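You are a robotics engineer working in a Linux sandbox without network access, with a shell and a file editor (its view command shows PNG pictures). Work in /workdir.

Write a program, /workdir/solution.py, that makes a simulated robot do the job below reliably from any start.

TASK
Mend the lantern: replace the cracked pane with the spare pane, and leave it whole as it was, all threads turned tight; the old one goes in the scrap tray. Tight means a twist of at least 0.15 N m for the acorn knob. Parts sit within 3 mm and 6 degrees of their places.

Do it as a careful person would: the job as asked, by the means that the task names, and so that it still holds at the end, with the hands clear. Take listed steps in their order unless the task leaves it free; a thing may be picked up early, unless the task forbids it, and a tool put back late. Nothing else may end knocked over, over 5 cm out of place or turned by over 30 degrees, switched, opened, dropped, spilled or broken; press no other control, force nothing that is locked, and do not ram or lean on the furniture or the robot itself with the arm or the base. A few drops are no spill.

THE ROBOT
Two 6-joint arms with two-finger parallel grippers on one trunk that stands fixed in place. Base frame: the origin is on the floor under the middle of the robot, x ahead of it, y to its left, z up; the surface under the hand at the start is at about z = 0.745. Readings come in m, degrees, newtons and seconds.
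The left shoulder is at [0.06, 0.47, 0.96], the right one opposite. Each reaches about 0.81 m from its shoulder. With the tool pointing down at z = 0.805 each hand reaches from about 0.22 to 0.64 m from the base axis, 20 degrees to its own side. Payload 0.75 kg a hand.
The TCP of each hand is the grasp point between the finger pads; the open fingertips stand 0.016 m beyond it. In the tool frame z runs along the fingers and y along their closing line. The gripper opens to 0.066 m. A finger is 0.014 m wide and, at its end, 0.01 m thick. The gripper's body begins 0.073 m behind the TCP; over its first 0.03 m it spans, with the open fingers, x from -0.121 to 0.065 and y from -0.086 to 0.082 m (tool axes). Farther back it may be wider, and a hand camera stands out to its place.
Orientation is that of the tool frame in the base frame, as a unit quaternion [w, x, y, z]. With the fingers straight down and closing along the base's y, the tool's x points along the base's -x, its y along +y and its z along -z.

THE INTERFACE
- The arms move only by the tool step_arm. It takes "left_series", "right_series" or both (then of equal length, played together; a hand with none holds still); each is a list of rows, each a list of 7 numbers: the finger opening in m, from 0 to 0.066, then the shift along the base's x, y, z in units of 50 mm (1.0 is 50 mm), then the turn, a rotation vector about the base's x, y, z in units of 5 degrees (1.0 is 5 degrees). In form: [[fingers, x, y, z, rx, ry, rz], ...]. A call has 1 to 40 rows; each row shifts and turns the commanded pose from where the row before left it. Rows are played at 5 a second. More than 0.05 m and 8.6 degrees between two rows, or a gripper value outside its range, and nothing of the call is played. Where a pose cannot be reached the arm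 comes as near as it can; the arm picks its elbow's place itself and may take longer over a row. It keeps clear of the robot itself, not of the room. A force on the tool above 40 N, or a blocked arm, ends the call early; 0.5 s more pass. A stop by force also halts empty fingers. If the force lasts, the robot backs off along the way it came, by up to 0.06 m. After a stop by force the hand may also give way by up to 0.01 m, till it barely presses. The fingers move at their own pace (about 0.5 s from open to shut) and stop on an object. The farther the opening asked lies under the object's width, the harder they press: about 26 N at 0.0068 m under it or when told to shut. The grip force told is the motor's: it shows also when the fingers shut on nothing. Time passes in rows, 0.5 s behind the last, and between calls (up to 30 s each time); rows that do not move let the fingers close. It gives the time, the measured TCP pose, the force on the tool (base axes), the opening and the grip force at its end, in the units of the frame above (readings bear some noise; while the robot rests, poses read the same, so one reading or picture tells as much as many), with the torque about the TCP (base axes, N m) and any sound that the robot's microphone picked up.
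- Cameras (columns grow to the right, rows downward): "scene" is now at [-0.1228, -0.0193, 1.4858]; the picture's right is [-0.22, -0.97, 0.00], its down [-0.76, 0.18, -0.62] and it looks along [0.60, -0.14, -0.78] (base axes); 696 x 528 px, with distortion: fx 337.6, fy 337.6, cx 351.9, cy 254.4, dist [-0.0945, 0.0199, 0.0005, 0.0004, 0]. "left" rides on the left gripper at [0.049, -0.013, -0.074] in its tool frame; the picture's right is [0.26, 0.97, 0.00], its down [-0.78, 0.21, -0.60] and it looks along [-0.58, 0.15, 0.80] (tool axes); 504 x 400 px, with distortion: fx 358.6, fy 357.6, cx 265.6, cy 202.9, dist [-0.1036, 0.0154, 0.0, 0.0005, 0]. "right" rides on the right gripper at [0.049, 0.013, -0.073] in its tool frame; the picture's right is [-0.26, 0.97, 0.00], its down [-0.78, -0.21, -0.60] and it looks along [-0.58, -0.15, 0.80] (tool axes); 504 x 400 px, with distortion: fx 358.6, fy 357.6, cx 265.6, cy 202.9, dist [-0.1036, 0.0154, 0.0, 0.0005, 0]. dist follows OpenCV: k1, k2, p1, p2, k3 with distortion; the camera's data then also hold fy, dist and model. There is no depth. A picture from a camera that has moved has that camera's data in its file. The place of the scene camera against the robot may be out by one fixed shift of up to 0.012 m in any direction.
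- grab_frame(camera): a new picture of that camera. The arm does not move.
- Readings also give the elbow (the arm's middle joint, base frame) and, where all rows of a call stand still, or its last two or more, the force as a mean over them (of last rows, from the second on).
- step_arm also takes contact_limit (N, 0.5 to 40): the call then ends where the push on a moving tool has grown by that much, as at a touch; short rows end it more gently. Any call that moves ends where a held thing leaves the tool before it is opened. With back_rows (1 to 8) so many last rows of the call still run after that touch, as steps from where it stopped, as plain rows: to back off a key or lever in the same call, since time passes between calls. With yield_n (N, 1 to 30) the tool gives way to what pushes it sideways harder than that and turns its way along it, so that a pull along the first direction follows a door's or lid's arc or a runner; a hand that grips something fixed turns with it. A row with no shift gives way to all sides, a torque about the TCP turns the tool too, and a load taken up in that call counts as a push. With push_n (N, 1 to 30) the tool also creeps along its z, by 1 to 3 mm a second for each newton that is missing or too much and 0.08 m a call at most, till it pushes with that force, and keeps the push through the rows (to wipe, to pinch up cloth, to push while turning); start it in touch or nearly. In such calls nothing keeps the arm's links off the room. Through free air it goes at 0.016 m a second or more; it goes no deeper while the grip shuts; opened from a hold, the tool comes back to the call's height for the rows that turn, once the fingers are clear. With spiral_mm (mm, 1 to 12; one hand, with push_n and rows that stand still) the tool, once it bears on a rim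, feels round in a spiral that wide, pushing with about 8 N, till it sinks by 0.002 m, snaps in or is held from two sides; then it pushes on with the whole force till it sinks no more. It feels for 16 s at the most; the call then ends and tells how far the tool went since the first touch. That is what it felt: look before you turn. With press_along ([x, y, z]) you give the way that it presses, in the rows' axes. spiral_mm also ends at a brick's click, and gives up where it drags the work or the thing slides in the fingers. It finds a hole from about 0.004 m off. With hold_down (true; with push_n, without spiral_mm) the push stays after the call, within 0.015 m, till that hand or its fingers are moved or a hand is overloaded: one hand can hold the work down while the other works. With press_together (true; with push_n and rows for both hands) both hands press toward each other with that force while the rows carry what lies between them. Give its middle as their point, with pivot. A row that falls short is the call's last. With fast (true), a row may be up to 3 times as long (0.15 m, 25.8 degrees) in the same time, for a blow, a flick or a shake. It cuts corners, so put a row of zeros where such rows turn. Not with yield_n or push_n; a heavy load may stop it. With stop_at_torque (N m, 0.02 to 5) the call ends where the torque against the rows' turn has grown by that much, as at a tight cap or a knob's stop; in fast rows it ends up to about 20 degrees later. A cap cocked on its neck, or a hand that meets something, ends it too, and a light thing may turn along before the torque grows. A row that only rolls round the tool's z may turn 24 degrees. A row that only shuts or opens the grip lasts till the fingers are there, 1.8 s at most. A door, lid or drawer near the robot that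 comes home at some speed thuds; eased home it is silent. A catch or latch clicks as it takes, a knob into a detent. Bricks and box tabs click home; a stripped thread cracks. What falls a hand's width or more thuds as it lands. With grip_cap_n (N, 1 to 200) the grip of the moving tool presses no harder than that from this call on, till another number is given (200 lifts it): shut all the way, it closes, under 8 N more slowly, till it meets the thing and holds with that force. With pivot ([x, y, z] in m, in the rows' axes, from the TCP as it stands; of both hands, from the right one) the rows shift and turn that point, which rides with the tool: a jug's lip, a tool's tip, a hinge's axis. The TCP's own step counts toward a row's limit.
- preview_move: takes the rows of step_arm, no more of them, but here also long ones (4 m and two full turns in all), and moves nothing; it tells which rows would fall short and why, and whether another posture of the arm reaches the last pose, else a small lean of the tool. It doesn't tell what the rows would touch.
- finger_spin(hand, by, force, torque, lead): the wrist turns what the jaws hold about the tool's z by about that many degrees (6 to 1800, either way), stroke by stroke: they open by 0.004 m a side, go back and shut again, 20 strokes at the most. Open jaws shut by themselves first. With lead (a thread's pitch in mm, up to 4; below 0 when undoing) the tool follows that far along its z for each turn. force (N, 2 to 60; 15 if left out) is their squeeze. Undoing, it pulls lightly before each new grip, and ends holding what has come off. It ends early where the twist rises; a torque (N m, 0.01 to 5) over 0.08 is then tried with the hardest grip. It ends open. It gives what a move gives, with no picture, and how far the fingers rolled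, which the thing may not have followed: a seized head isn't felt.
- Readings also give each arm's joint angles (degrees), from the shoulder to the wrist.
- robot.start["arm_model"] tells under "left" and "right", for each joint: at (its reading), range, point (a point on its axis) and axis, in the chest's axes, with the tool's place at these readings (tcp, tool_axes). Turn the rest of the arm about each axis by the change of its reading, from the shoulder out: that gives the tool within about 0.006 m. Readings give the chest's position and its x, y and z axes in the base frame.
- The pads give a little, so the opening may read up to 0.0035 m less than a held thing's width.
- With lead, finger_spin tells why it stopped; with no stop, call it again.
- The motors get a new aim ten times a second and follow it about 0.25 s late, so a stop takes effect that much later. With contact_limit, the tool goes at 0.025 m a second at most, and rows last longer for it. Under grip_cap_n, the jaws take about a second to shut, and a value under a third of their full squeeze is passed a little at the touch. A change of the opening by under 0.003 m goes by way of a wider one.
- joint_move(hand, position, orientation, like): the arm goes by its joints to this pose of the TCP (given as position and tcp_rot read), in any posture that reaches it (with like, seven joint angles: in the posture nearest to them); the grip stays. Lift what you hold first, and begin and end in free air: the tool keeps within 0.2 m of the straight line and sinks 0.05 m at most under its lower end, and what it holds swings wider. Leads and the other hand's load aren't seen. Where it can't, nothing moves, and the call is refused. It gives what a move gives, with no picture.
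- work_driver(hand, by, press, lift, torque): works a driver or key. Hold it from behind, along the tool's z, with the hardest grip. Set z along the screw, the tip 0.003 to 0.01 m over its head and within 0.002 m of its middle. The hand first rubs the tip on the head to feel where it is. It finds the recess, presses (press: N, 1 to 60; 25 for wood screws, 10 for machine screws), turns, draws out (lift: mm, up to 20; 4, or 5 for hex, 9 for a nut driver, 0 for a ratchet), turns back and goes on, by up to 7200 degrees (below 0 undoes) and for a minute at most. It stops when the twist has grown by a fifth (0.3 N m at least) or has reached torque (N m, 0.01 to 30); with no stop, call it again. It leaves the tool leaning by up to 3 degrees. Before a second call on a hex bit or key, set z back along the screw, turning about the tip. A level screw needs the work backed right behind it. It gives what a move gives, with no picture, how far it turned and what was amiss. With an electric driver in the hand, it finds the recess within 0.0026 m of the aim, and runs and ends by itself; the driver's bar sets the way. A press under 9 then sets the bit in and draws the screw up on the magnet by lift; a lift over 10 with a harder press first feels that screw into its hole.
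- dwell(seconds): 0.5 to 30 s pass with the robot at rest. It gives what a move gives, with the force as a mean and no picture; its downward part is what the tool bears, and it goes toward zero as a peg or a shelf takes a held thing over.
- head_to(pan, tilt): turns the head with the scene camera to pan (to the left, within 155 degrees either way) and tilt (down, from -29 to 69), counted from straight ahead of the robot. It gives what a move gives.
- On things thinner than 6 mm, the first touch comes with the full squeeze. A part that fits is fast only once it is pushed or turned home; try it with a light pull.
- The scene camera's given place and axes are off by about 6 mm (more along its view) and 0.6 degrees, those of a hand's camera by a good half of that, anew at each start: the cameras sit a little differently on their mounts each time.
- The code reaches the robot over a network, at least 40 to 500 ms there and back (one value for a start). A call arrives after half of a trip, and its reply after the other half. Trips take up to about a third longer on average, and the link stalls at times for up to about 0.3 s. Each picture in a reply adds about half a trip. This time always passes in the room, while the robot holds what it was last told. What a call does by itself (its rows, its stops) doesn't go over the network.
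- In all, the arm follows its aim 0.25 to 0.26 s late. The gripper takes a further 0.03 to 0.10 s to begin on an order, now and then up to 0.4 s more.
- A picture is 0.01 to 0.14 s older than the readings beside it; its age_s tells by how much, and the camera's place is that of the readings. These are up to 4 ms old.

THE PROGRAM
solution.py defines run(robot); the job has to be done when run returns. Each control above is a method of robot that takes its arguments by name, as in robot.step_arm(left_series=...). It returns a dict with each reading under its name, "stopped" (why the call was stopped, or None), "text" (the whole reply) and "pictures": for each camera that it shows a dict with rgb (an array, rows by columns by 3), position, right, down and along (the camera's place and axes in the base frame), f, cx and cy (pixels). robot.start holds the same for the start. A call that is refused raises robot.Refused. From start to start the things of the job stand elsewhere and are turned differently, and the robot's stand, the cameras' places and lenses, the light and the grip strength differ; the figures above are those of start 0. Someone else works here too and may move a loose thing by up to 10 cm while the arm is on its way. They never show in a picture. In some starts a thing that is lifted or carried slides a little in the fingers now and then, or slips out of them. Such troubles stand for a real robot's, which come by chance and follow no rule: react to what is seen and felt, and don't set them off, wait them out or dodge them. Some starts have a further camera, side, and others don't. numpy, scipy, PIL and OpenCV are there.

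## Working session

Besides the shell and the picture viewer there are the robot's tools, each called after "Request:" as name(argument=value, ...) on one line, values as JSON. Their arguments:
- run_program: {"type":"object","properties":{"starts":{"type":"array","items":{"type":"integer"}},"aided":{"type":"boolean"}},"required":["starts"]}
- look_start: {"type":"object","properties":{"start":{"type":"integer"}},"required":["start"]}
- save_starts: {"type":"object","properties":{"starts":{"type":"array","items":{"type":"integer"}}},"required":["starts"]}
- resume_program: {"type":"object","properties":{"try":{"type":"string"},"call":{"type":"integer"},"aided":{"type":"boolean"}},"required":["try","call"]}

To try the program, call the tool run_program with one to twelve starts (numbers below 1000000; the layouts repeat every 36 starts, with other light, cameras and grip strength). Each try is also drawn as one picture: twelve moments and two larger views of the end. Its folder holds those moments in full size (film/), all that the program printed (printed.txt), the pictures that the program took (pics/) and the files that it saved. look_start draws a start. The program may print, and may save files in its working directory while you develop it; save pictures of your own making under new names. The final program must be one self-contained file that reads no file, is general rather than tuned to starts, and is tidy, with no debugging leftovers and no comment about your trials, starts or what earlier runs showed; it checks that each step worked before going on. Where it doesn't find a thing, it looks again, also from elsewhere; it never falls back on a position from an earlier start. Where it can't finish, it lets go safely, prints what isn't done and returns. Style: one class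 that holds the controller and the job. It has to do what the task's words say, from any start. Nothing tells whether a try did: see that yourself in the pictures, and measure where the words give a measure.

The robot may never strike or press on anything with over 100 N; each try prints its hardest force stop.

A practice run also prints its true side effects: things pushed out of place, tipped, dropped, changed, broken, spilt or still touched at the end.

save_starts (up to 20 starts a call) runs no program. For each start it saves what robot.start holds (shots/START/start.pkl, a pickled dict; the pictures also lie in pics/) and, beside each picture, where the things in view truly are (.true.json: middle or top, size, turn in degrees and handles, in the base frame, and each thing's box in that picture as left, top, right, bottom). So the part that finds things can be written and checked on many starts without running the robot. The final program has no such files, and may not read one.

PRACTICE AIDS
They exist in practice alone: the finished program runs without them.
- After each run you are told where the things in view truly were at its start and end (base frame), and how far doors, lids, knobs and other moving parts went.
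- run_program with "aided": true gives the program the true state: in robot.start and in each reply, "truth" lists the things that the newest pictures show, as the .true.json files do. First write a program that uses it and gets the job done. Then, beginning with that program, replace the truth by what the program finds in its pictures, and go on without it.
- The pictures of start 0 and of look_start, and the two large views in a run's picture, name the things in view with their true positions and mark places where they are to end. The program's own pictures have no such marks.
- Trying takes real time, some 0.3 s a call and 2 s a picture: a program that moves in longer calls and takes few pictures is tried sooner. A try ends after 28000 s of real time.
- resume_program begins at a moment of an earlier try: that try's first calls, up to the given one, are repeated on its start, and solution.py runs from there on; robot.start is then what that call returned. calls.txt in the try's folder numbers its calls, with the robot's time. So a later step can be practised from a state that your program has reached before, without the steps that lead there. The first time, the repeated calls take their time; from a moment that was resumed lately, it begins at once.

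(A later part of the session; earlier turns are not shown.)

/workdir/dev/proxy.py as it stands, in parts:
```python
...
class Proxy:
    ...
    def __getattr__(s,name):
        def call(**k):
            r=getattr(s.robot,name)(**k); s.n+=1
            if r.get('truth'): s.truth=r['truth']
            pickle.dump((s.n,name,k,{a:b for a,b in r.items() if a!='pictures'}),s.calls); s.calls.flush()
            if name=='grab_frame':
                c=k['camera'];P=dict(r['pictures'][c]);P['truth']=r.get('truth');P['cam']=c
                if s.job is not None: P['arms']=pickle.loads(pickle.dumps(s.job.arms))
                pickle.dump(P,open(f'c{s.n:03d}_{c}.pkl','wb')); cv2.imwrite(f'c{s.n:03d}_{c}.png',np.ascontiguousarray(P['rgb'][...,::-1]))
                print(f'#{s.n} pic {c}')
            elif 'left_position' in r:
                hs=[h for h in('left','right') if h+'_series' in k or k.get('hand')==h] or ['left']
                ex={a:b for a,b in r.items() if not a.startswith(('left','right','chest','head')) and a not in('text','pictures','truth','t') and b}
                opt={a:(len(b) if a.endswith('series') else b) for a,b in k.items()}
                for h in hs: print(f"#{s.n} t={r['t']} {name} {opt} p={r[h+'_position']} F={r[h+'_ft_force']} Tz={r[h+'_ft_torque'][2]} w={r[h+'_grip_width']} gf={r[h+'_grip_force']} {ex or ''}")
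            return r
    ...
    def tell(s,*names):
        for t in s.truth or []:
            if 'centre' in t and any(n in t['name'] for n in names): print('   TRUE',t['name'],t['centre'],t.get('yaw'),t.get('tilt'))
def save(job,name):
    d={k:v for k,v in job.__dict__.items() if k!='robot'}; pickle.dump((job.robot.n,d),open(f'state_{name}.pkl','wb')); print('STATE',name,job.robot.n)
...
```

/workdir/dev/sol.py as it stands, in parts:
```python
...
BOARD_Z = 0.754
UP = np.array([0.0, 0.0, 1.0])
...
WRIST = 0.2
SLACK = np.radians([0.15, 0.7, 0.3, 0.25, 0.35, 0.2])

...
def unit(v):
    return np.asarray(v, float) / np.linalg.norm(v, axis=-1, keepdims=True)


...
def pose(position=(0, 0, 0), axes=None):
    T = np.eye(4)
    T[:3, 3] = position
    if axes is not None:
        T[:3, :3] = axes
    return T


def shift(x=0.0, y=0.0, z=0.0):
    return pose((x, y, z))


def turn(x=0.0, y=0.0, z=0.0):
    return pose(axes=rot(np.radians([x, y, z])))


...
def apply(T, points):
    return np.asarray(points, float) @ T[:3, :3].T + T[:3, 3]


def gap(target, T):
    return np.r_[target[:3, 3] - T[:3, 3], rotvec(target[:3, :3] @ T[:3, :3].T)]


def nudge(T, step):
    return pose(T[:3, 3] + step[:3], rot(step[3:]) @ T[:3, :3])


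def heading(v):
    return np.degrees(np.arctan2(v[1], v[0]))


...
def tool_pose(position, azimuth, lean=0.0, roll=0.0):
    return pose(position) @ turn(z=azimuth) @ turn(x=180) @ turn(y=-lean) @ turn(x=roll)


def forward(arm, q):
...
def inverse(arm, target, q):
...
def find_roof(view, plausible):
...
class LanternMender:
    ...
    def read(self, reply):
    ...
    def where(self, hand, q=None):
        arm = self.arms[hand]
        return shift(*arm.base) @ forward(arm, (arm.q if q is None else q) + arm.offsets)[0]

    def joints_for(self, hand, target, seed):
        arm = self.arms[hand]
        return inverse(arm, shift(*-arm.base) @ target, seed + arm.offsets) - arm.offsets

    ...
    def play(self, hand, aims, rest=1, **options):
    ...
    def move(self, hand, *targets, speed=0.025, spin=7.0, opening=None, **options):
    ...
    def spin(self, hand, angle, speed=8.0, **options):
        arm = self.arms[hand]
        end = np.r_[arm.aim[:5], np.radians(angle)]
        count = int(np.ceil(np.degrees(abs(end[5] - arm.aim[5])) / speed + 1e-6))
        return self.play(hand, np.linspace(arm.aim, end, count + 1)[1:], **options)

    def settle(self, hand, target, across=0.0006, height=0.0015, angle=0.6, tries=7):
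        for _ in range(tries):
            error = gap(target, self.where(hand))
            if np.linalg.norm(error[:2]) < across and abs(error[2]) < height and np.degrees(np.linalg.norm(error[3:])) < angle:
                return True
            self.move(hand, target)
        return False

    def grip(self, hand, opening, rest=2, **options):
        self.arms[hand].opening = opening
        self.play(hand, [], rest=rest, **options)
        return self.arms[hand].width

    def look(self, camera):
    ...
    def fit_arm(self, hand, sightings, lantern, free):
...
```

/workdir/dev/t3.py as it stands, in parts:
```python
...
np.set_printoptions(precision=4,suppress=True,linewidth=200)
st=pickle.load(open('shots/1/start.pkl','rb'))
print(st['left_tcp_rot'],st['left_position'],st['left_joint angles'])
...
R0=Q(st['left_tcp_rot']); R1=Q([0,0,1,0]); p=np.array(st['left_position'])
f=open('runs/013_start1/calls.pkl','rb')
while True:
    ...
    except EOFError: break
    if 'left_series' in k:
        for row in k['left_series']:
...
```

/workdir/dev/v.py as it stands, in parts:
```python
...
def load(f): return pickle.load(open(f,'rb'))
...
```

```bash
cd /workdir; cat > solution.py <<'E'
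import sys; sys.path.insert(0,'/workdir/dev')
from sol import *
from proxy import *
def run(robot):
    r=Proxy(robot); j=LanternMender(r); r.job=j; h='left'; a=j.arms[h]
    j.move('right',tool_pose([0.3,-0.3,1.05],180))
    T=tool_pose([0.56,0.25,0.96],180); j.move(h,shift(z=0.08)@T)
    q=j.joints_for(h,T,a.q); x,y,z,w=Rotation.from_matrix(T[:3,:3]).as_quat()
    j.read(r.joint_move(hand=h,position=list(T[:3,3]),orientation=[w,x,y,z],like=list(np.degrees(np.insert(q,2,0))))); a.aim=q
    log=[]
    def rec(tag): log.append((tag,r.t,a.aim.copy(),a.q.copy(),forward(a,a.aim)[0],forward(a,a.q)[0]))
    def idle(n):
        for i in range(n): j.play(h,[]); rec('idle')
    def goto(T,n):
        T0=forward(a,a.aim)[0]; s=gap(T,T0); qs=[a.aim]
        for i in range(1,n+1): qs.append(inverse(a,nudge(T0,s*i/n),qs[-1]))
        j.play(h,qs[1:]); rec('move')
    rec('jm'); idle(5)
    for ang in(-150,150,-150,0): j.spin(h,ang); rec('spin')
    T=forward(a,a.aim)[0]
    for dz,n in((-0.03,2),(0,2),(-0.03,10),(0,10)):
        goto(shift(z=dz)@T,n); idle(6)
    for i in list(range(1,16))+list(range(14,-1,-1)): goto(shift(z=-0.002*i)@T,1)
    u=unit([0.5,-0.22,0]); v=np.cross(UP,u)
    for d in(-u,v):
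        for i in list(range(1,9))+list(range(7,-1,-1)): goto(shift(*(0.001*i*d))@T,1)
    pickle.dump(log,open('log.pkl','wb'))
E
sed -i "s/r=getattr(s.robot,name)(\*\*k); s.n+=1/r=getattr(s.robot,name)(**k); s.n+=1; s.t=r.get('t',0)/" dev/proxy.py
cat > dev/plot.py <<'E'
import cv2,numpy as np
def plot(series,out,w=1500,h=130,marks=None):
    rows=[]
    for name,ys in series:
        im=np.full((h,w,3),255,np.uint8); lo=min(np.min(y) for y in ys); hi=max(np.max(y) for y in ys)+1e-9
        Y=lambda v:int(h-8-(v-lo)/(hi-lo)*(h-16))
        if lo<0<hi: cv2.line(im,(0,Y(0)),(w,Y(0)),(200,200,200))
        for y,c in zip(ys,[(0,0,220),(200,0,0),(0,150,0),(0,0,0)]):
            P=np.array([(int(70+i*(w-80)/(len(y)-1)),Y(v)) for i,v in enumerate(y)]); cv2.polylines(im,[P],False,c,1,cv2.LINE_AA)
            for i,p in enumerate(P): cv2.circle(im,tuple(map(int,p)),3 if marks is not None and marks[i] else 1,c,-1)
        cv2.putText(im,f'{hi:.2f}',(2,14),0,.45,(0,0,0)); cv2.putText(im,f'{lo:.2f}',(2,h-4),0,.45,(0,0,0)); cv2.putText(im,name,(2,h//2),0,.5,(0,0,0)); im[-1]=0; rows.append(im)
    cv2.imwrite(out,np.vstack(rows))
E
```

```text
(no output)
```

Request:
run_program(starts=[1])

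```text
start 1: the program ran to its end; ended at 135 s after 102 calls; force stops 0; side effects: none; picture: runs/014_start1/film.png
truly, at the start (base frame, m): lantern frame middle [0.412, 0.039, 0.838], turned -89.0 degrees; spare pane middle [0.451, -0.131, 0.8], turned -92.0 degrees; blue pane middle [0.411, 0.078, 0.814], turned -179.0 degrees; toadstool roof middle [0.412, 0.039, 0.887], turned -89.0 degrees; acorn knob middle [0.412, 0.039, 0.928], turned -89.0 degrees; cracked pane middle [0.373, 0.038, 0.814], turned -89.0 degrees; scrap tray top [0.347, -0.134, 0.758], turned -95.0 degrees; scrap tray middle [0.347, -0.134, 0.763], turned -95.0 degrees; lantern project board middle [0.418, -0.015, 0.756], turned -92.0 degrees
truly, at the end (base frame, m): lantern frame middle [0.412, 0.039, 0.838], turned -89.0 degrees; spare pane middle [0.451, -0.131, 0.8], turned -92.0 degrees; blue pane middle [0.411, 0.078, 0.814], turned -179.0 degrees; toadstool roof middle [0.412, 0.039, 0.887], turned -89.0 degrees; acorn knob middle [0.412, 0.039, 0.928], turned -89.0 degrees; cracked pane middle [0.373, 0.038, 0.814], turned -89.0 degrees; scrap tray top [0.347, -0.134, 0.758], turned -95.0 degrees; folded green t-shirt middle [0.407, 0.455, 0.776], turned -89.0 degrees; folded green t-shirt middle [0.417, 0.459, 0.755], turned -91.0 degrees; scrap tray middle [0.347, -0.134, 0.763], turned -95.0 degrees; purple t-shirt middle [0.431, -0.488, 0.783]; lantern project board middle [0.418, -0.015, 0.756], turned -92.0 degrees; laundry tray middle [0.427, -0.48, 0.772], turned -90.0 degrees
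```

```bash
cd /workdir; cat > dev/t4.py <<'E'
import sys; sys.path.insert(0,'/workdir/dev')
from sol import *; from plot import plot
import pickle,glob
np.set_printoptions(precision=2,suppress=True,linewidth=200)
log=pickle.load(open(sorted(glob.glob('runs/*/log.pkl'))[-1],'rb'))
A=np.array([l[4][:3,3] for l in log]);M=np.array([l[5][:3,3] for l in log]); u=unit([0.5,-0.22,0]); v=np.cross(UP,u)
E=np.degrees([l[2]-l[3] for l in log])
for l,e in list(zip(log,E))[:10]: print(l[0],l[1],e)
plot([(n,[(A-A[0])@d*1e3,(M-A[0])@d*1e3]) for n,d in(('z',UP),('rad',u),('tan',v))]+[(f'e{i}',[E[:,i]]) for i in range(5)],'dev/a.png',marks=[l[0]!='idle' for l in log],h=120)
E
python3 dev/t4.py
```

```text
jm 7.8 [ 0.27 -1.76 -0.37 -0.36  0.17  0.03]
idle 8.6 [ 0.23 -1.78 -0.39 -0.26  0.16 -0.01]
idle 9.5 [ 0.23 -1.78 -0.37 -0.26  0.14 -0.01]
idle 10.4 [ 0.23 -1.75 -0.41 -0.26  0.15 -0.01]
idle 11.2 [ 0.23 -1.75 -0.39 -0.26  0.13 -0.01]
idle 12.1 [ 0.21 -1.73 -0.4  -0.26  0.12 -0.03]
spin 17.4 [ 0.04 -1.5  -0.43  0.13  0.16 -0.19]
spin 25.9 [ 0.03 -1.35 -1.32  0.01  0.58  0.44]
spin 34.4 [-0.01 -1.21 -0.43  0.08  0.04 -0.12]
spin 39.1 [-0.01 -1.29  0.26 -0.06 -0.48  0.42]
```

View /workdir/dev/a.png

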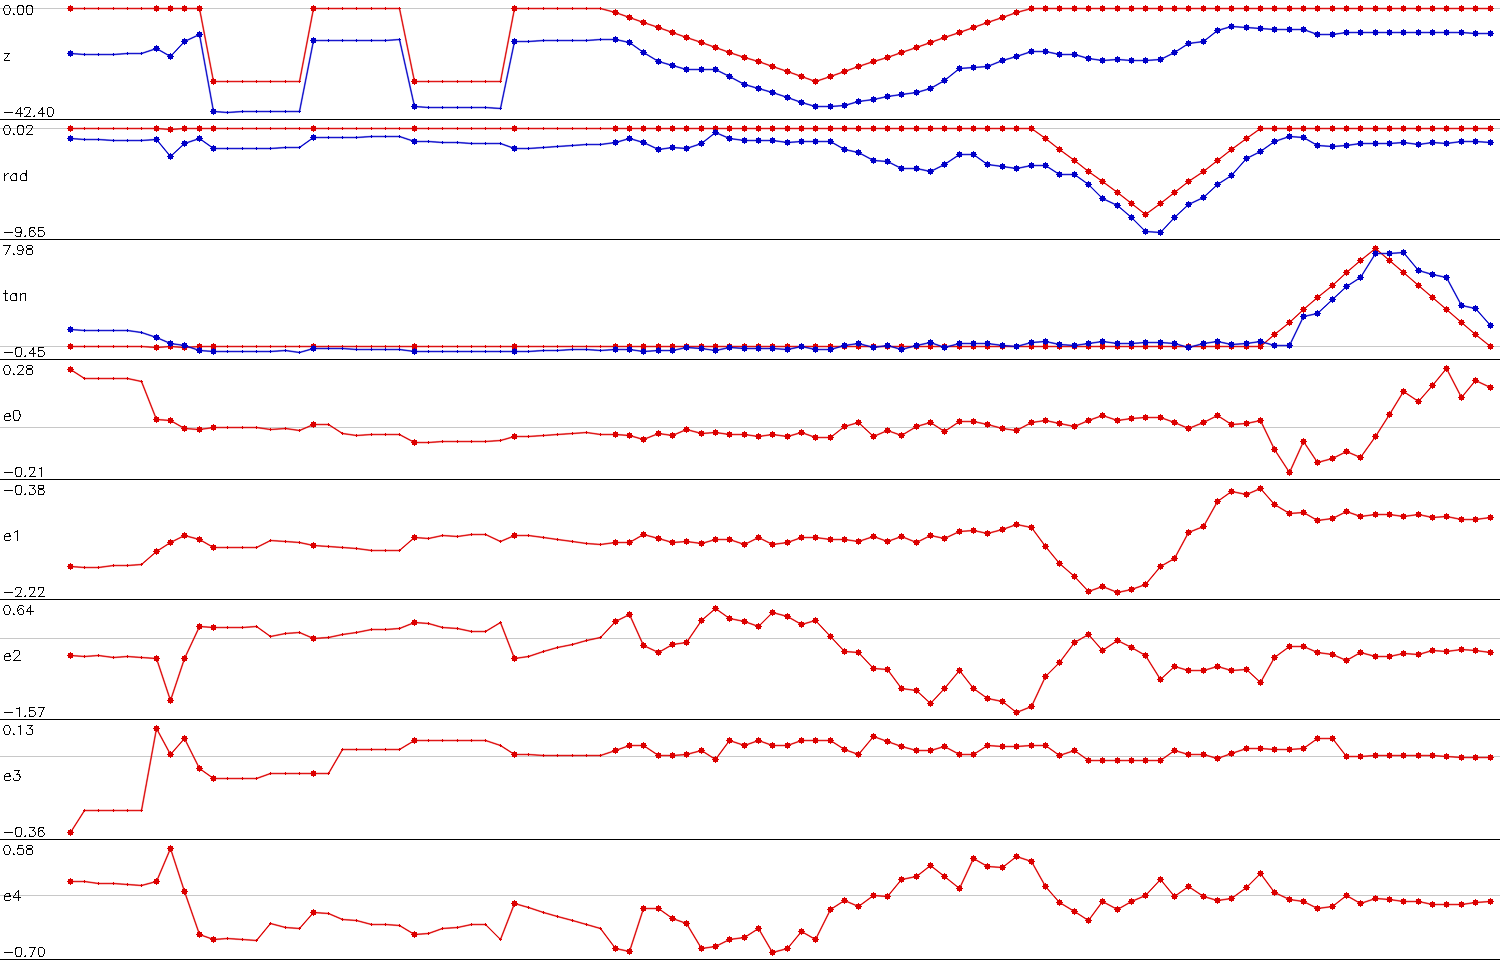

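```bash
cd /workdir; cat > solution.py <<'E'
import sys; sys.path.insert(0,'/workdir/dev')
import sol
from sol import *
from proxy import *
def run(robot):
    r=Proxy(robot); j=LanternMender(r); r.job=j; h='left'; a=j.arms[h]
    j.move('right',tool_pose([0.3,-0.3,1.05],180))
    T=tool_pose([0.54,0.25,0.99],180); j.move(h,shift(z=0.08)@T)
    q=j.joints_for(h,T,a.q); x,y,z,w=Rotation.from_matrix(T[:3,:3]).as_quat()
    j.read(r.joint_move(hand=h,position=list(T[:3,3]),orientation=[w,x,y,z],like=list(np.degrees(np.insert(q,2,0))))); a.aim=q
    S0=sol.SLACK.copy(); rng=np.random.default_rng(1); log=[]
    def weighted(T,stiff,gain):
        e=gap(T,j.where(h)); J=forward(a,a.q+a.offsets)[1]
        W=1/np.r_[0.0005,0.0005,0.001,0.01,0.01,0.01]; D=1/np.radians([3,stiff,3,3,3,3])
        d=np.linalg.lstsq(np.r_[J*W[:,None],np.diag(D)],np.r_[e*W,np.zeros(6)],rcond=None)[0]
        s=np.clip(a.slack+gain*d,-S0,S0); want=a.q+d
        j.play(h,[a.aim+d+s-a.slack]); a.slack=np.clip(want+s-a.q,-S0,S0)
    for rep in range(10):
        for P in range(6):
            B=tool_pose(np.array([0.54,0.25,0.93])+rng.uniform(-1,1,3)*[.02,.02,.02],180+rng.uniform(-30,30))
            k=[1,0,0.5,0.5,0.5,0][P]; sol.SLACK=S0*k; a.slack=np.clip(a.slack,-S0*k,S0*k)
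            j.move(h,B@shift(z=-0.03)); j.move(h,B); E=[gap(B,j.where(h))]
            for it in range(5):
                if P<3: j.move(h,B)
                else: weighted(B,*[(0.5,0.5),(0.25,0.5),(0.5,0)][P-3])
                E.append(gap(B,j.where(h)))
            log.append((P,np.array(E)))
    pickle.dump(log,open('log.pkl','wb'))
E
cat > dev/t4.py <<'E'
import pickle,glob,numpy as np,sys
np.set_printoptions(precision=2,suppress=True,linewidth=200)
log=sum([pickle.load(open(f,'rb')) for f in sorted(glob.glob('runs/*/log.pkl'))[-int(sys.argv[1]):]],[])
for P in sorted({l[0] for l in log}):
    E=np.array([l[1] for l in log if l[0]==P]); xy=np.linalg.norm(E[...,:2],axis=2)*1e3; z=abs(E[...,2])*1e3; an=np.degrees(np.linalg.norm(E[...,3:],axis=2))
    ok=np.maximum.accumulate((xy<0.7)&(z<1.5)&(an<0.8),1).mean(0)
    rms=lambda x:np.sqrt((x**2).mean(0))
    print(P,'xy',rms(xy),'z',rms(z),'ang',rms(an),'ok',ok)
E
```

```text
(no output)
```

Request:
run_program(starts=[1,2])

```text
start 1: the program ran to its end; ended at 501 s after 423 calls; force stops 0; side effects: none; picture: runs/015_start1/film.png
truly, at the start (base frame, m): lantern frame middle [0.412, 0.039, 0.838], turned -89.0 degrees; spare pane middle [0.451, -0.131, 0.8], turned -92.0 degrees; blue pane middle [0.411, 0.078, 0.814], turned -179.0 degrees; toadstool roof middle [0.412, 0.039, 0.887], turned -89.0 degrees; acorn knob middle [0.412, 0.039, 0.928], turned -89.0 degrees; cracked pane middle [0.373, 0.038, 0.814], turned -89.0 degrees; scrap tray top [0.347, -0.134, 0.758], turned -95.0 degrees; scrap tray middle [0.347, -0.134, 0.763], turned -95.0 degrees; lantern project board middle [0.418, -0.015, 0.756], turned -92.0 degrees
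truly, at the end (base frame, m): lantern frame middle [0.412, 0.039, 0.838], turned -89.0 degrees; spare pane middle [0.451, -0.131, 0.8], turned -92.0 degrees; blue pane middle [0.411, 0.078, 0.814], turned -179.0 degrees; toadstool roof middle [0.412, 0.039, 0.887], turned -89.0 degrees; acorn knob middle [0.412, 0.039, 0.928], turned -89.0 degrees; cracked pane middle [0.373, 0.038, 0.814], turned -89.0 degrees; scrap tray top [0.347, -0.134, 0.758], turned -95.0 degrees; folded green t-shirt middle [0.407, 0.455, 0.776], turned -89.0 degrees; folded green t-shirt middle [0.417, 0.459, 0.755], turned -91.0 degrees; scrap tray middle [0.347, -0.134, 0.763], turned -95.0 degrees; purple t-shirt middle [0.431, -0.488, 0.783]; laundry tray middle [0.427, -0.48, 0.772], turned -90.0 degrees; lantern project board middle [0.418, -0.015, 0.756], turned -92.0 degrees

start 2: the program ran to its end; ended at 515 s after 423 calls; force stops 0; side effects: none; picture: runs/015_start2/film.png
truly, at the start (base frame, m): lantern frame middle [0.434, 0.081, 0.838], turned -97.0 degrees; spare pane middle [0.44, -0.192, 0.8], turned -94.0 degrees; blue pane middle [0.438, 0.12, 0.814], turned 173.0 degrees; toadstool roof middle [0.434, 0.081, 0.887], turned -97.0 degrees; acorn knob middle [0.434, 0.081, 0.928], turned -97.0 degrees; cracked pane middle [0.395, 0.086, 0.814], turned -97.0 degrees; scrap tray top [0.346, -0.202, 0.758], turned -91.0 degrees; folded green t-shirt middle [0.407, 0.355, 0.776], turned -89.0 degrees; folded green t-shirt middle [0.417, 0.36, 0.755], turned -91.0 degrees; scrap tray middle [0.346, -0.202, 0.763], turned -91.0 degrees; lantern project board middle [0.411, -0.075, 0.756], turned -94.0 degrees
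truly, at the end (base frame, m): lantern frame middle [0.434, 0.081, 0.838], turned -97.0 degrees; spare pane middle [0.44, -0.192, 0.8], turned -94.0 degrees; blue pane middle [0.438, 0.12, 0.814], turned 173.0 degrees; toadstool roof middle [0.434, 0.081, 0.887], turned -97.0 degrees; acorn knob middle [0.434, 0.081, 0.928], turned -97.0 degrees; cracked pane middle [0.395, 0.086, 0.814], turned -97.0 degrees; scrap tray top [0.346, -0.202, 0.758], turned -91.0 degrees; folded green t-shirt middle [0.407, 0.355, 0.776], turned -89.0 degrees; folded green t-shirt middle [0.417, 0.36, 0.755], turned -91.0 degrees; scrap tray middle [0.346, -0.202, 0.763], turned -91.0 degrees; sign letter i middle [0.462, 0.58, 0.751], turned -55.0 degrees; half moon middle [0.372, 0.553, 0.751], turned -65.0 degrees; lantern project board middle [0.411, -0.075, 0.756], turned -94.0 degrees; purple t-shirt middle [0.431, -0.588, 0.783]; laundry tray middle [0.427, -0.58, 0.772], turned -90.0 degrees
```

```bash
cd /workdir; python3 dev/t4.py 2
```

```text
0 xy [2.09 1.36 1.26 1.38 1.52 1.08] z [5.4  2.69 2.36 1.93 1.35 2.31] ang [0.89 0.43 0.41 0.39 0.4  0.33] ok [0.1  0.25 0.4  0.45 0.6  0.65]
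1 xy [2.37 0.87 1.19 1.29 1.15 1.25] z [6.42 2.46 3.03 2.74 2.9  3.05] ang [0.8  0.34 0.43 0.48 0.4  0.46] ok [0.05 0.25 0.3  0.45 0.55 0.65]
2 xy [2.38 0.98 1.17 1.34 0.96 1.12] z [6.64 3.49 2.53 2.55 2.54 2.17] ang [0.95 0.47 0.45 0.44 0.4  0.42] ok [0.   0.1  0.15 0.3  0.55 0.55]
3 xy [2.12 1.03 1.58 1.21 0.99 1.05] z [5.22 2.43 2.4  1.92 2.02 1.24] ang [0.79 0.47 0.53 0.45 0.4  0.34] ok [0.   0.2  0.25 0.45 0.6  0.7 ]
4 xy [1.88 1.16 1.03 1.16 1.1  1.2 ] z [2.91 1.85 1.57 1.03 0.99 1.11] ang [0.48 0.5  0.49 0.36 0.4  0.48] ok [0.1  0.35 0.55 0.6  0.6  0.75]
5 xy [1.86 1.09 1.22 1.24 1.22 1.11] z [3.43 1.78 2.11 2.02 1.49 1.44] ang [0.62 0.39 0.51 0.51 0.5  0.37] ok [0.1  0.25 0.3  0.4  0.5  0.55]
```

```bash
cd /workdir; cat > dev/t5.py <<'E'
import sys; sys.path.insert(0,'/workdir/dev')
from sol import *; from plot import plot
import pickle,glob
np.set_printoptions(precision=2,suppress=True,linewidth=200)
run='runs/015_start1'; st=pickle.load(open('shots/1/start.pkl','rb'))
j=LanternMender(SimpleNamespace(start=st)); a=j.arms['left']
f=open(run+'/calls.pkl','rb'); C=None; D=[]
while True:
    try: n,name,k,r=pickle.load(f)
    except EOFError: break
    j.read(r)
    if name=='joint_move':
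        w,x,y,z=k['orientation']; C=pose(k['position'],Rotation.from_quat([x,y,z,w]).as_matrix())
    elif C is not None:
        for row in k['left_series']: C=nudge(C,np.array(row[1:])*np.r_[[0.05]*3,[np.radians(5)]*3])
    if C is not None: D.append((inverse(a,C,a.q),a.q,len(k.get('left_series',[]))))
A=np.degrees([d[0] for d in D]);Q=np.degrees([d[1] for d in D]);N=np.array([d[2] for d in D])
im=np.full((600,1500,3),255,np.uint8)
for i in range(5):
    for rowi,small in enumerate((True,False)):
        x0,y0=150+300*i,150+300*rowi; E=A[:,i]-Q[:,i]; c=np.median(E); sc=[250,80,80,200,120][i]
        cv2.line(im,(x0-140,y0),(x0+140,y0),(200,200,200));cv2.line(im,(x0,y0-140),(x0,y0+140),(200,200,200)); cv2.putText(im,f'j{i} c={c:.2f} half={140/sc:.2f}',(x0-140,y0-130),0,.45,(0,0,0))
        for t in range(1,len(D)):
            if small and N[t]==2: x=A[t,i]-Q[t-1,i]-c; y=Q[t,i]-Q[t-1,i]
            elif not small and N[t]>2: x=np.clip((Q[t,i]-Q[t-1,i])*0.2,-130/sc,130/sc); y=E[t]-c
            else: continue
            if abs(x*sc)<148 and abs(y*sc)<148: cv2.circle(im,(int(x0+x*sc),int(y0-y*sc)),2,(0,0,200),-1)
cv2.imwrite('dev/a.png',im)
E
python3 dev/t5.py
```

```text
(no output)
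```

View /workdir/dev/a.png

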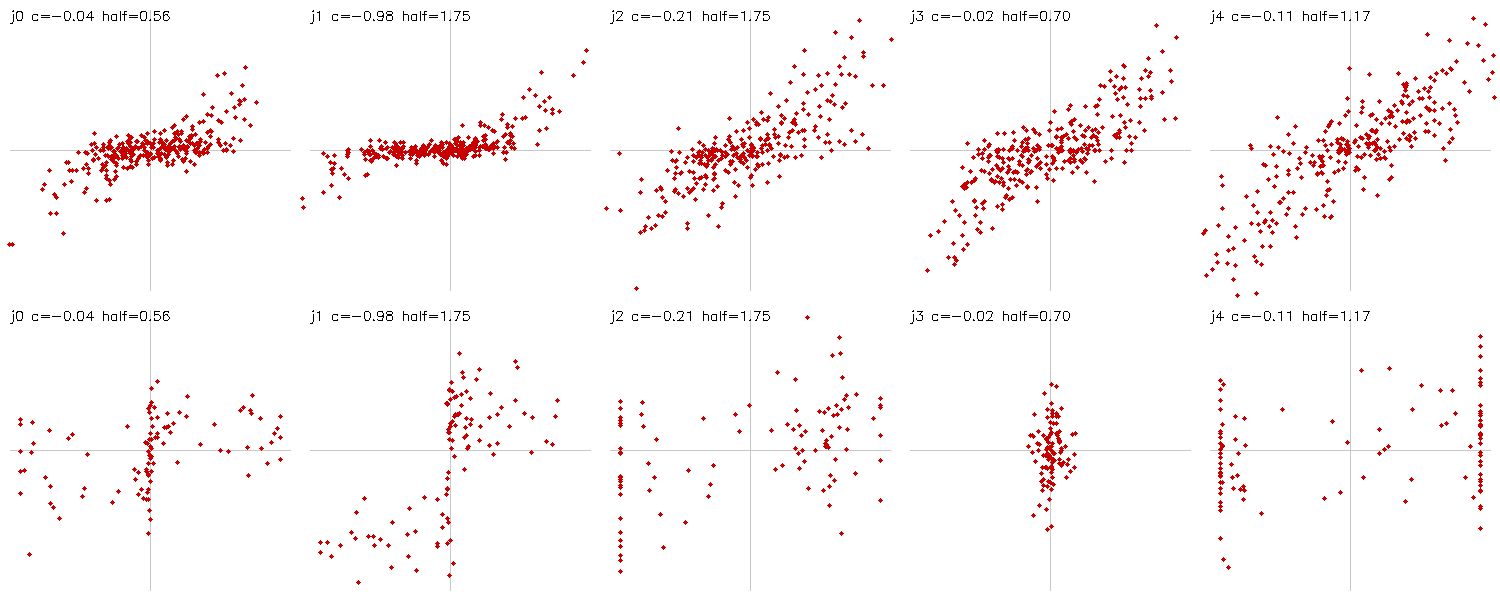

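```bash
cd /workdir; python3 - <<'E'
s=open('/workdir/dev/sol.py').read()
i=s.index('    def settle('); k=s.index('    def grip(')
s=s[:i]+'''    def sync(self, hand):
        arm = self.arms[hand]
        T = shift(z=0.02) @ forward(arm, arm.q)[0]
        q = inverse(arm, T, arm.q)
        x, y, z, w = Rotation.from_matrix(T[:3, :3]).as_quat()
        self.read(self.robot.joint_move(hand=hand, position=T[:3, 3].tolist(), orientation=[w, x, y, z], like=np.degrees(np.insert(q, 2, 0)).tolist()))
        arm.aim, arm.slack = q, np.zeros(6)

    def edge(self, hand, error):
        arm = self.arms[hand]
        weights = 1 / np.r_[0.0005, 0.0005, 0.001, 0.01, 0.01, 0.01]
        effort = np.diag(1 / np.radians([3, 0.25, 3, 3, 3, 3]))
        step = np.linalg.lstsq(np.r_[forward(arm, arm.q + arm.offsets)[1] * weights[:, None], effort], np.r_[error * weights, np.zeros(6)], rcond=None)[0]
        slack, wanted = np.clip(arm.slack + 0.5 * step, -SLACK, SLACK), arm.q + step
        stopped = self.play(hand, [arm.aim + step + slack - arm.slack])
        if not stopped:
            arm.slack = np.clip(wanted + slack - arm.q, -SLACK, SLACK)
        return stopped

    def settle(self, hand, target, across=0.0008, height=0.0015, angle=1.0, tries=12):
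        for _ in range(tries):
            error = gap(target, self.where(hand))
            off = np.linalg.norm(error[:2]) / across, abs(error[2]) / height, np.degrees(np.linalg.norm(error[3:])) / angle
            if max(off) < 1:
                return True
            if np.linalg.norm(error[:3]) > 0.012 or np.linalg.norm(error[3:]) > 0.05:
                self.move(hand, target)
            else:
                self.edge(hand, error)
        return False

'''+s[k:]
s=s.replace("SLACK = np.radians([0.15, 0.7, 0.3, 0.25, 0.35, 0.2])","SLACK = np.radians([0.15, 0.7, 0.25, 0.2, 0.2, 0.2])")
open('/workdir/dev/sol.py','w').write(s)
E
cat > solution.py <<'E'
import sys; sys.path.insert(0,'/workdir/dev')
from sol import *
from proxy import *
def run(robot):
    r=Proxy(robot); j=LanternMender(r); r.job=j; h='left'
    up=lambda T:T[2,2]>0.95 and abs(T[2,3]-BOARD_Z)<0.03
    v=j.look('scene'); L=v.pose@find_roof(v,up); L=pose([*L[:2,3],BOARD_Z])@turn(z=heading(L[:,0])); print(L[:3,3],heading(L[:,0]))
    j.sync('left'); j.sync('right')
    j.move('right',tool_pose([0.3,-0.3,1.05],180))
    S=[]
    for az,lean,dist in[(135,15,0.3),(180,0,0.22),(135,0,0.2),(90,0,0.22),(135,-10,0.17),(135,0,0.16)]:
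        T=tool_pose([0,0,0],az,lean); T[:3,3]=apply(L,[0,0,0.135])-T[:3,:3]@([0.049,0,-0.073]+dist*np.array([-0.58,0,0.8])); T[2,3]=max(T[2,3],0.99)
        j.move(h,T); v=j.look(h); S.append((v.q,find_roof(v,up)))
    L,e=j.fit_arm(h,S,L,True); a=j.arms[h]; print(L[:3,3],heading(L[:,0]),e,np.degrees(a.offsets),a.base,a.mount_quality)
    j.L=L
    def see():
        v=j.look(h); T=find_roof(v,lambda T:T[2,2]>0.9); r.tell('frame','knob')
        if T is not None: T=v.pose@T; print('   seen',T[:3,3],heading(T[:,0]),T[:2,2],'tool',j.where(h)[:3,3],j.where(h)[:2,2])
        return T
    j.settle(h,tool_pose(apply(L,[0,0,0.21]),135))
    j.grip(h,0.045); j.spin(h,-150)
    for i in range(10):
        T=see()
        if T is not None: j.L=T
        G=tool_pose([*apply(j.L,[0,0,0.175])[:2],BOARD_Z+0.177+0.001*i],heading(j.where(h)[:,0])); j.settle(h,G)
        j.grip(h,0.0,grip_cap_n=20)
        j.spin(h,150); see()
        save(j,f'knob{i}')
        if i>=3:
            G=j.where(h); j.settle(h,shift(z=0.008)@G,height=0.002,across=0.002); T=see()
            if T is not None and T[2,3]<BOARD_Z+0.003: print('FREE'); break
            j.settle(h,G,height=0.001,across=0.002,tries=4)
        j.grip(h,0.045); j.spin(h,-150)
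    j.move(h,shift(z=0.03)@j.where(h)); see(); save(j,'off')
E
```

```text
(no output)
```

Request:
run_program(starts=[1], aided=true)

```text
start 1: the program ran to its end; ended at 244 s after 134 calls; force stops 1, the hardest at 40 N; side effects: none; picture: runs/016_start1/film.png
truly, at the start (base frame, m): lantern frame middle [0.412, 0.039, 0.838], turned -89.0 degrees; spare pane middle [0.451, -0.131, 0.8], turned -92.0 degrees; blue pane middle [0.411, 0.078, 0.814], turned -179.0 degrees; toadstool roof middle [0.412, 0.039, 0.887], turned -89.0 degrees; acorn knob middle [0.412, 0.039, 0.928], turned -89.0 degrees; cracked pane middle [0.373, 0.038, 0.814], turned -89.0 degrees; scrap tray top [0.347, -0.134, 0.758], turned -95.0 degrees; scrap tray middle [0.347, -0.134, 0.763], turned -95.0 degrees; lantern project board middle [0.418, -0.015, 0.756], turned -92.0 degrees
truly, at the end (base frame, m): lantern frame middle [0.413, 0.072, 0.838], turned -113.0 degrees; spare pane middle [0.451, -0.131, 0.8], turned -92.0 degrees; blue pane middle [0.428, 0.109, 0.814], turned 157.0 degrees; toadstool roof middle [0.413, 0.073, 0.887], turned -113.0 degrees; acorn knob middle [0.413, 0.072, 0.928], turned -107.0 degrees; cracked pane middle [0.377, 0.087, 0.814], turned -113.0 degrees; scrap tray top [0.347, -0.134, 0.758], turned -95.0 degrees; lantern project board middle [0.418, -0.015, 0.756], turned -92.0 degrees; scrap tray middle [0.347, -0.134, 0.763], turned -95.0 degrees; purple t-shirt middle [0.431, -0.488, 0.783]; laundry tray middle [0.427, -0.48, 0.772], turned -90.0 degrees; lantern leaflet middle [0.715, -0.235, 0.878], turned -87.0 degrees
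```

```bash
cd /workdir; grep -v "series': 2}\| pic " $(ls -d runs/*/ | tail -1)trace.txt | tail -n +14 | cut -c1-140 | grep -v "series': 39"
```

```text
#19 t=26.3 step_arm {'left_series': 6} p=[0.2489, 0.2408, 0.8727] F=[3.9, -4.0, -1.4] Tz=0.03 w=0.0658 gf=0.0 
#20 t=27.6 step_arm {'left_series': 15} p=[0.2098, 0.2919, 0.8488] F=[2.9, -3.6, -2.1] Tz=0.02 w=0.0658 gf=0.0 
#21 t=28.5 step_arm {'left_series': 15} p=[0.209, 0.2925, 0.8484] F=[3.1, -3.4, -1.4] Tz=0.05 w=0.0658 gf=0.1 
#22 t=29.4 step_arm {'left_series': 15} p=[0.209, 0.2926, 0.8484] F=[2.8, -2.7, -1.0] Tz=0.04 w=0.0658 gf=0.1 
#23 t=33.0 step_arm {'left_series': 18} p=[0.4024, 0.0306, 0.9944] F=[-2.8, 2.7, 0.2] Tz=0.05 w=0.0658 gf=0.1 
#24 t=35.0 step_arm {'left_series': 4} p=[0.3394, 0.1192, 0.9441] F=[6.0, -6.8, 0.2] Tz=0.04 w=0.0658 gf=0.1 
#25 t=36.5 step_arm {'left_series': 8} p=[0.4078, 0.0348, 0.9932] F=[-1.6, 3.2, -0.4] Tz=-0.01 w=0.0658 gf=0.0 
#26 t=38.2 step_arm {'left_series': 4} p=[0.3519, 0.1097, 0.9458] F=[5.9, -6.6, 0.5] Tz=0.02 w=0.0658 gf=0.1 
#27 t=39.7 step_arm {'left_series': 7} p=[0.4162, 0.0377, 0.9857] F=[-3.8, 4.6, -0.3] Tz=0.05 w=0.0658 gf=0.1 
#28 t=41.5 step_arm {'left_series': 3} p=[0.3604, 0.1037, 0.944] F=[5.7, -6.2, 0.2] Tz=0.0 w=0.0658 gf=0.0 
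#30 t=48.0 step_arm {'left_series': 23} p=[0.3599, 0.1069, 0.956] F=[-2.3, 4.3, 0.2] Tz=0.01 w=0.045 gf=0.1 
   TRUE lantern frame [0.412, 0.039, 0.838] -89.0 0
   TRUE acorn knob [0.412, 0.039, 0.928] -89.0 0
#32 t=49.8 step_arm {'left_series': 5} p=[0.4169, 0.0382, 0.966] F=[-2.0, 2.2, 0.9] Tz=0.05 w=0.045 gf=0.1 
#33 t=50.7 step_arm {'left_series': 4} p=[0.4173, 0.0379, 0.9658] F=[-1.5, 1.0, 1.0] Tz=0.02 w=0.045 gf=0.0 
#34 t=51.6 step_arm {'left_series': 4} p=[0.4173, 0.0379, 0.9658] F=[-1.1, 1.7, 1.4] Tz=-0.02 w=0.045 gf=0.1 
#35 t=53.4 step_arm {'left_series': 4} p=[0.357, 0.1096, 0.9359] F=[5.9, -7.4, 0.3] Tz=0.01 w=0.045 gf=0.1 
#36 t=54.9 step_arm {'left_series': 5} p=[0.4352, 0.0213, 0.9264] F=[-3.3, 4.0, -0.5] Tz=0.02 w=0.045 gf=0.1 
#37 t=56.6 step_arm {'left_series': 4} p=[0.3757, 0.0865, 0.9233] F=[6.0, -8.0, -0.6] Tz=0.0 w=0.045 gf=0.0 
#38 t=58.2 step_arm {'left_series': 4} p=[0.4327, 0.024, 0.9342] F=[-3.1, 3.4, -0.2] Tz=0.04 w=0.045 gf=0.2 
#39 t=59.9 step_arm {'left_series': 4} p=[0.3671, 0.0985, 0.9259] F=[6.3, -7.5, 0.7] Tz=0.0 w=0.045 gf=0.0 
#40 t=61.2 step_arm {'left_series': 4} p=[0.4309, 0.0198, 0.9275] F=[-4.7, 4.4, -0.2] Tz=0.04 w=0.045 gf=0.0 
#41 t=62.7 step_arm {'left_series': 4} p=[0.379, 0.0863, 0.9264] F=[7.9, -8.5, 0.1] Tz=0.0 w=0.045 gf=0.0 
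#42 t=64.3 step_arm {'left_series': 4} p=[0.4294, 0.0227, 0.9351] F=[1.3, -1.1, 1.0] Tz=0.03 w=0.045 gf=0.0 
#43 t=65.8 step_arm {'left_series': 3} p=[0.3806, 0.0815, 0.926] F=[6.5, -7.6, -0.3] Tz=0.02 w=0.045 gf=0.1 
#44 t=68.2 step_arm {'left_series': 2, 'grip_cap_n': 20} p=[0.3792, 0.0821, 0.9265] F=[0.6, -1.8, -1.6] Tz=0.02 w=0.0 gf=24.5 
#45 t=76.9 step_arm {'left_series': 40} p=[0.3789, 0.0827, 0.9356] F=[-4.7, 5.8, -0.8] Tz=-0.03 w=0.0 gf=24.3 
   TRUE lantern frame [0.412, 0.039, 0.838] -89.0 0
   TRUE acorn knob [0.412, 0.039, 0.928] -89.0 0
   seen [0.4196 0.0464 0.7536] -88.48357054216191 [ 0.0049 -0.0069] tool [0.3869 0.0837 0.9337] [ 0.1153 -0.0362]
STATE knob0 46
   TRUE lantern frame [0.412, 0.039, 0.838] -89.0 0
   TRUE acorn knob [0.412, 0.039, 0.928] -89.0 0
#50 t=89.0 step_arm {'left_series': 4} p=[0.4295, 0.0234, 0.9313] F=[-3.5, 3.9, 0.1] Tz=0.04 w=0.0448 gf=0.0 
#51 t=90.6 step_arm {'left_series': 4} p=[0.3762, 0.0877, 0.9263] F=[6.2, -7.5, 0.2] Tz=-0.02 w=0.0448 gf=0.0 
#52 t=92.2 step_arm {'left_series': 4} p=[0.4294, 0.0218, 0.9335] F=[-5.2, 5.6, -0.2] Tz=0.01 w=0.0448 gf=0.1 
#53 t=93.8 step_arm {'left_series': 3} p=[0.3794, 0.0802, 0.9248] F=[7.2, -7.8, 0.5] Tz=-0.01 w=0.0448 gf=0.1 
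#54 t=95.3 step_arm {'left_series': 4} p=[0.4298, 0.0247, 0.9369] F=[-5.4, 5.5, -1.4] Tz=0.05 w=0.0448 gf=0.2 
#55 t=96.9 step_arm {'left_series': 3} p=[0.3757, 0.0855, 0.9279] F=[7.3, -7.8, -1.0] Tz=-0.01 w=0.0448 gf=0.0 
#56 t=98.6 step_arm {'left_series': 4} p=[0.4303, 0.0222, 0.934] F=[-3.5, 4.1, 0.5] Tz=0.0 w=0.0448 gf=0.0 
#57 t=100.2 step_arm {'left_series': 4} p=[0.3771, 0.0876, 0.9274] F=[6.5, -7.5, 1.1] Tz=-0.02 w=0.0448 gf=0.1 
#58 t=101.9 step_arm {'left_series': 4} p=[0.4313, 0.0224, 0.9336] F=[-2.3, 2.9, 1.5] Tz=0.05 w=0.0448 gf=0.1 
#59 t=103.5 step_arm {'left_series': 4} p=[0.3683, 0.0933, 0.9271] F=[5.6, -7.9, -0.5] Tz=-0.01 w=0.0448 gf=0.1 
#60 t=105.2 step_arm {'left_series': 4} p=[0.4348, 0.0237, 0.9281] F=[-5.5, 4.7, 0.4] Tz=0.03 w=0.0448 gf=0.0 
#61 t=106.7 step_arm {'left_series': 4} p=[0.3769, 0.0808, 0.9246] F=[6.6, -8.3, 0.3] Tz=-0.01 w=0.0448 gf=0.0 
#62 t=109.0 step_arm {'left_series': 2, 'grip_cap_n': 20} p=[0.376, 0.082, 0.925] F=[-1.2, 1.3, -3.2] Tz=-0.03 w=0.0 gf=21.3 
   TRUE lantern frame [0.41, 0.038, 0.838] -90.0 0
   TRUE acorn knob [0.41, 0.038, 0.928] -90.0 0
   seen [0.4183 0.0459 0.7535] -89.90930422848498 [ 0.0042 -0.007 ] tool [0.3842 0.0842 0.9359] [ 0.1397 -0.0403]
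STATE knob1 64
   TRUE lantern frame [0.41, 0.038, 0.838] -90.0 0
   TRUE acorn knob [0.41, 0.038, 0.928] -90.0 0
#68 t=129.5 step_arm {'left_series': 4} p=[0.4293, 0.0274, 0.9259] F=[-5.4, 5.8, -0.1] Tz=0.03 w=0.0449 gf=0.0 
#69 t=130.9 step_arm {'left_series': 3} p=[0.3899, 0.068, 0.9265] F=[6.7, -9.3, 0.1] Tz=-0.01 w=0.0449 gf=0.0 
#70 t=132.2 step_arm {'left_series': 3} p=[0.4249, 0.0261, 0.9429] F=[-6.8, 9.1, -1.7] Tz=0.04 w=0.0449 gf=0.1 
#71 t=133.5 step_arm {'left_series': 3} p=[0.3904, 0.0708, 0.9256] F=[7.2, -9.2, -0.3] Tz=0.0 w=0.0449 gf=0.1 
#72 t=134.9 step_arm {'left_series': 3} p=[0.4262, 0.0248, 0.9422] F=[-6.9, 7.3, -0.9] Tz=0.02 w=0.0449 gf=0.1 
#73 t=136.2 step_arm {'left_series': 3} p=[0.3855, 0.0785, 0.9262] F=[5.5, -7.1, -0.5] Tz=0.02 w=0.0449 gf=0.1 
#74 t=137.7 step_arm {'left_series': 3} p=[0.4306, 0.0248, 0.9353] F=[-3.6, 3.4, 0.4] Tz=0.02 w=0.0449 gf=0.1 
#75 t=139.3 step_arm {'left_series': 4} p=[0.3701, 0.0954, 0.9277] F=[5.0, -6.8, -0.3] Tz=-0.02 w=0.0449 gf=0.0 
#76 t=140.7 step_arm {'left_series': 4} p=[0.429, 0.0241, 0.9372] F=[-5.4, 5.7, -0.8] Tz=0.04 w=0.0449 gf=0.1 
#77 t=142.2 step_arm {'left_series': 3} p=[0.3809, 0.0793, 0.9258] F=[6.3, -8.0, 0.3] Tz=-0.06 w=0.0449 gf=0.1 
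#78 t=143.6 step_arm {'left_series': 3} p=[0.4283, 0.0233, 0.9383] F=[-5.4, 4.7, -0.2] Tz=-0.02 w=0.0449 gf=0.0 
#79 t=145.2 step_arm {'left_series': 3} p=[0.3777, 0.0807, 0.9259] F=[5.9, -8.4, -0.1] Tz=0.0 w=0.0449 gf=0.0 
#80 t=147.6 step_arm {'left_series': 2, 'grip_cap_n': 20} p=[0.3773, 0.0813, 0.9271] F=[1.2, -1.8, -1.8] Tz=-0.01 w=0.0 gf=22.8 
   TRUE lantern frame [0.402, 0.038, 0.838] -98.0 0
   TRUE acorn knob [0.402, 0.038, 0.928] -98.0 0
   seen [0.4093 0.045  0.7535] -96.99998453109859 [ 0.0059 -0.0083] tool [0.3882 0.0818 0.9343] [ 0.1455 -0.0396]
STATE knob2 82
   TRUE lantern frame [0.4, 0.042, 0.838] -93.0 0
   TRUE acorn knob [0.4, 0.042, 0.928] -93.0 0
#86 t=168.2 step_arm {'left_series': 3} p=[0.4277, 0.0241, 0.92] F=[3.9, -5.6, -0.1] Tz=0.03 w=0.0446 gf=0.1 
#87 t=169.7 step_arm {'left_series': 3} p=[0.3844, 0.0738, 0.935] F=[8.0, -9.2, 1.0] Tz=0.01 w=0.0446 gf=0.1 
#88 t=171.0 step_arm {'left_series': 3} p=[0.4299, 0.0287, 0.943] F=[-6.5, 8.4, -1.9] Tz=0.03 w=0.0446 gf=0.1 
#89 t=172.3 step_arm {'left_series': 3} p=[0.3847, 0.073, 0.9288] F=[5.3, -6.3, -1.3] Tz=0.02 w=0.0446 gf=0.1 
#90 t=173.7 step_arm {'left_series': 3} p=[0.4274, 0.0278, 0.9372] F=[1.5, -1.8, 1.7] Tz=0.01 w=0.0446 gf=0.0 
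#91 t=174.9 step_arm {'left_series': 3} p=[0.3879, 0.0615, 0.9301] F=[6.4, -9.7, 0.7] Tz=0.01 w=0.045 gf=1.4 
#92 t=176.2 step_arm {'left_series': 3} p=[0.4304, 0.0359, 0.9424] F=[-8.0, 9.0, -2.3] Tz=0.01 w=0.0447 gf=0.1 
#98 t=184.4 step_arm {'left_series': 2, 'grip_cap_n': 20} p=[0.3948, 0.0655, 0.9327] F=[4.1, -5.1, -0.3] Tz=0.04 w=0.0001 gf=0.1 
   TRUE lantern frame [0.406, 0.053, 0.843] -100.0 4
   TRUE acorn knob [0.411, 0.052, 0.932] -100.0 4
STATE knob3 100
   TRUE lantern frame [0.405, 0.054, 0.841] -100.0 2
   TRUE acorn knob [0.409, 0.053, 0.931] -100.0 2
   TRUE lantern frame [0.412, 0.069, 0.838] -115.0 0
   TRUE acorn knob [0.412, 0.069, 0.928] -111.0 0
#116 t=217.4 step_arm {'left_series': 3} p=[0.4282, 0.0265, 0.9287] F=[5.5, -6.1, 0.1] Tz=-0.03 w=0.0454 gf=0.1 
#117 t=218.8 step_arm {'left_series': 3} p=[0.3869, 0.0721, 0.9404] F=[8.1, -9.7, 3.9] Tz=-0.05 w=0.0453 gf=0.2 
#118 t=220.1 step_arm {'left_series': 3} p=[0.4209, 0.0308, 0.9323] F=[-8.3, 9.6, -2.5] Tz=-0.01 w=0.0454 gf=0.1 
#128 t=232.1 step_arm {'left_series': 2, 'grip_cap_n': 20} p=[0.4112, 0.0433, 0.9391] F=[-4.1, 5.0, -1.1] Tz=0.02 w=0.0 gf=24.6 {'stops so f
#129 t=240.8 step_arm {'left_series': 40} p=[0.4105, 0.0446, 0.9274] F=[0.6, -1.8, -2.5] Tz=0.03 w=0.0 gf=24.2 {'stops so far': '1, the hard
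   TRUE lantern frame [0.413, 0.072, 0.838] -113.0 0
   TRUE acorn knob [0.413, 0.072, 0.928] -107.0 0
   seen [0.4199 0.0797 0.7542] -112.37062139710504 [ 0.0081 -0.0051] tool [0.419  0.0458 0.9239] [-0.0447  0.0273]
STATE knob4 130
   TRUE lantern frame [0.413, 0.072, 0.838] -113.0 0
   TRUE acorn knob [0.413, 0.072, 0.928] -107.0 0
   seen [0.4198 0.0805 0.7524] -112.52780456373269 [ 0.0083 -0.0077] tool [0.4194 0.0463 0.9309] [-0.042   0.0273]
FREE
#133 t=244.0 step_arm {'left_series': 3} p=[0.4116, 0.0448, 0.9768] F=[-7.9, 9.0, -3.0] Tz=0.02 w=0.0 gf=24.2 {'stops so far': '1, the harde
   TRUE lantern frame [0.413, 0.072, 0.838] -113.0 0
   TRUE acorn knob [0.413, 0.072, 0.928] -107.0 0
   seen [0.4205 0.0795 0.754 ] -112.53295591796298 [ 0.0051 -0.0021] tool [0.4203 0.0454 0.9735] [-0.0288  0.0121]
STATE off 134
```

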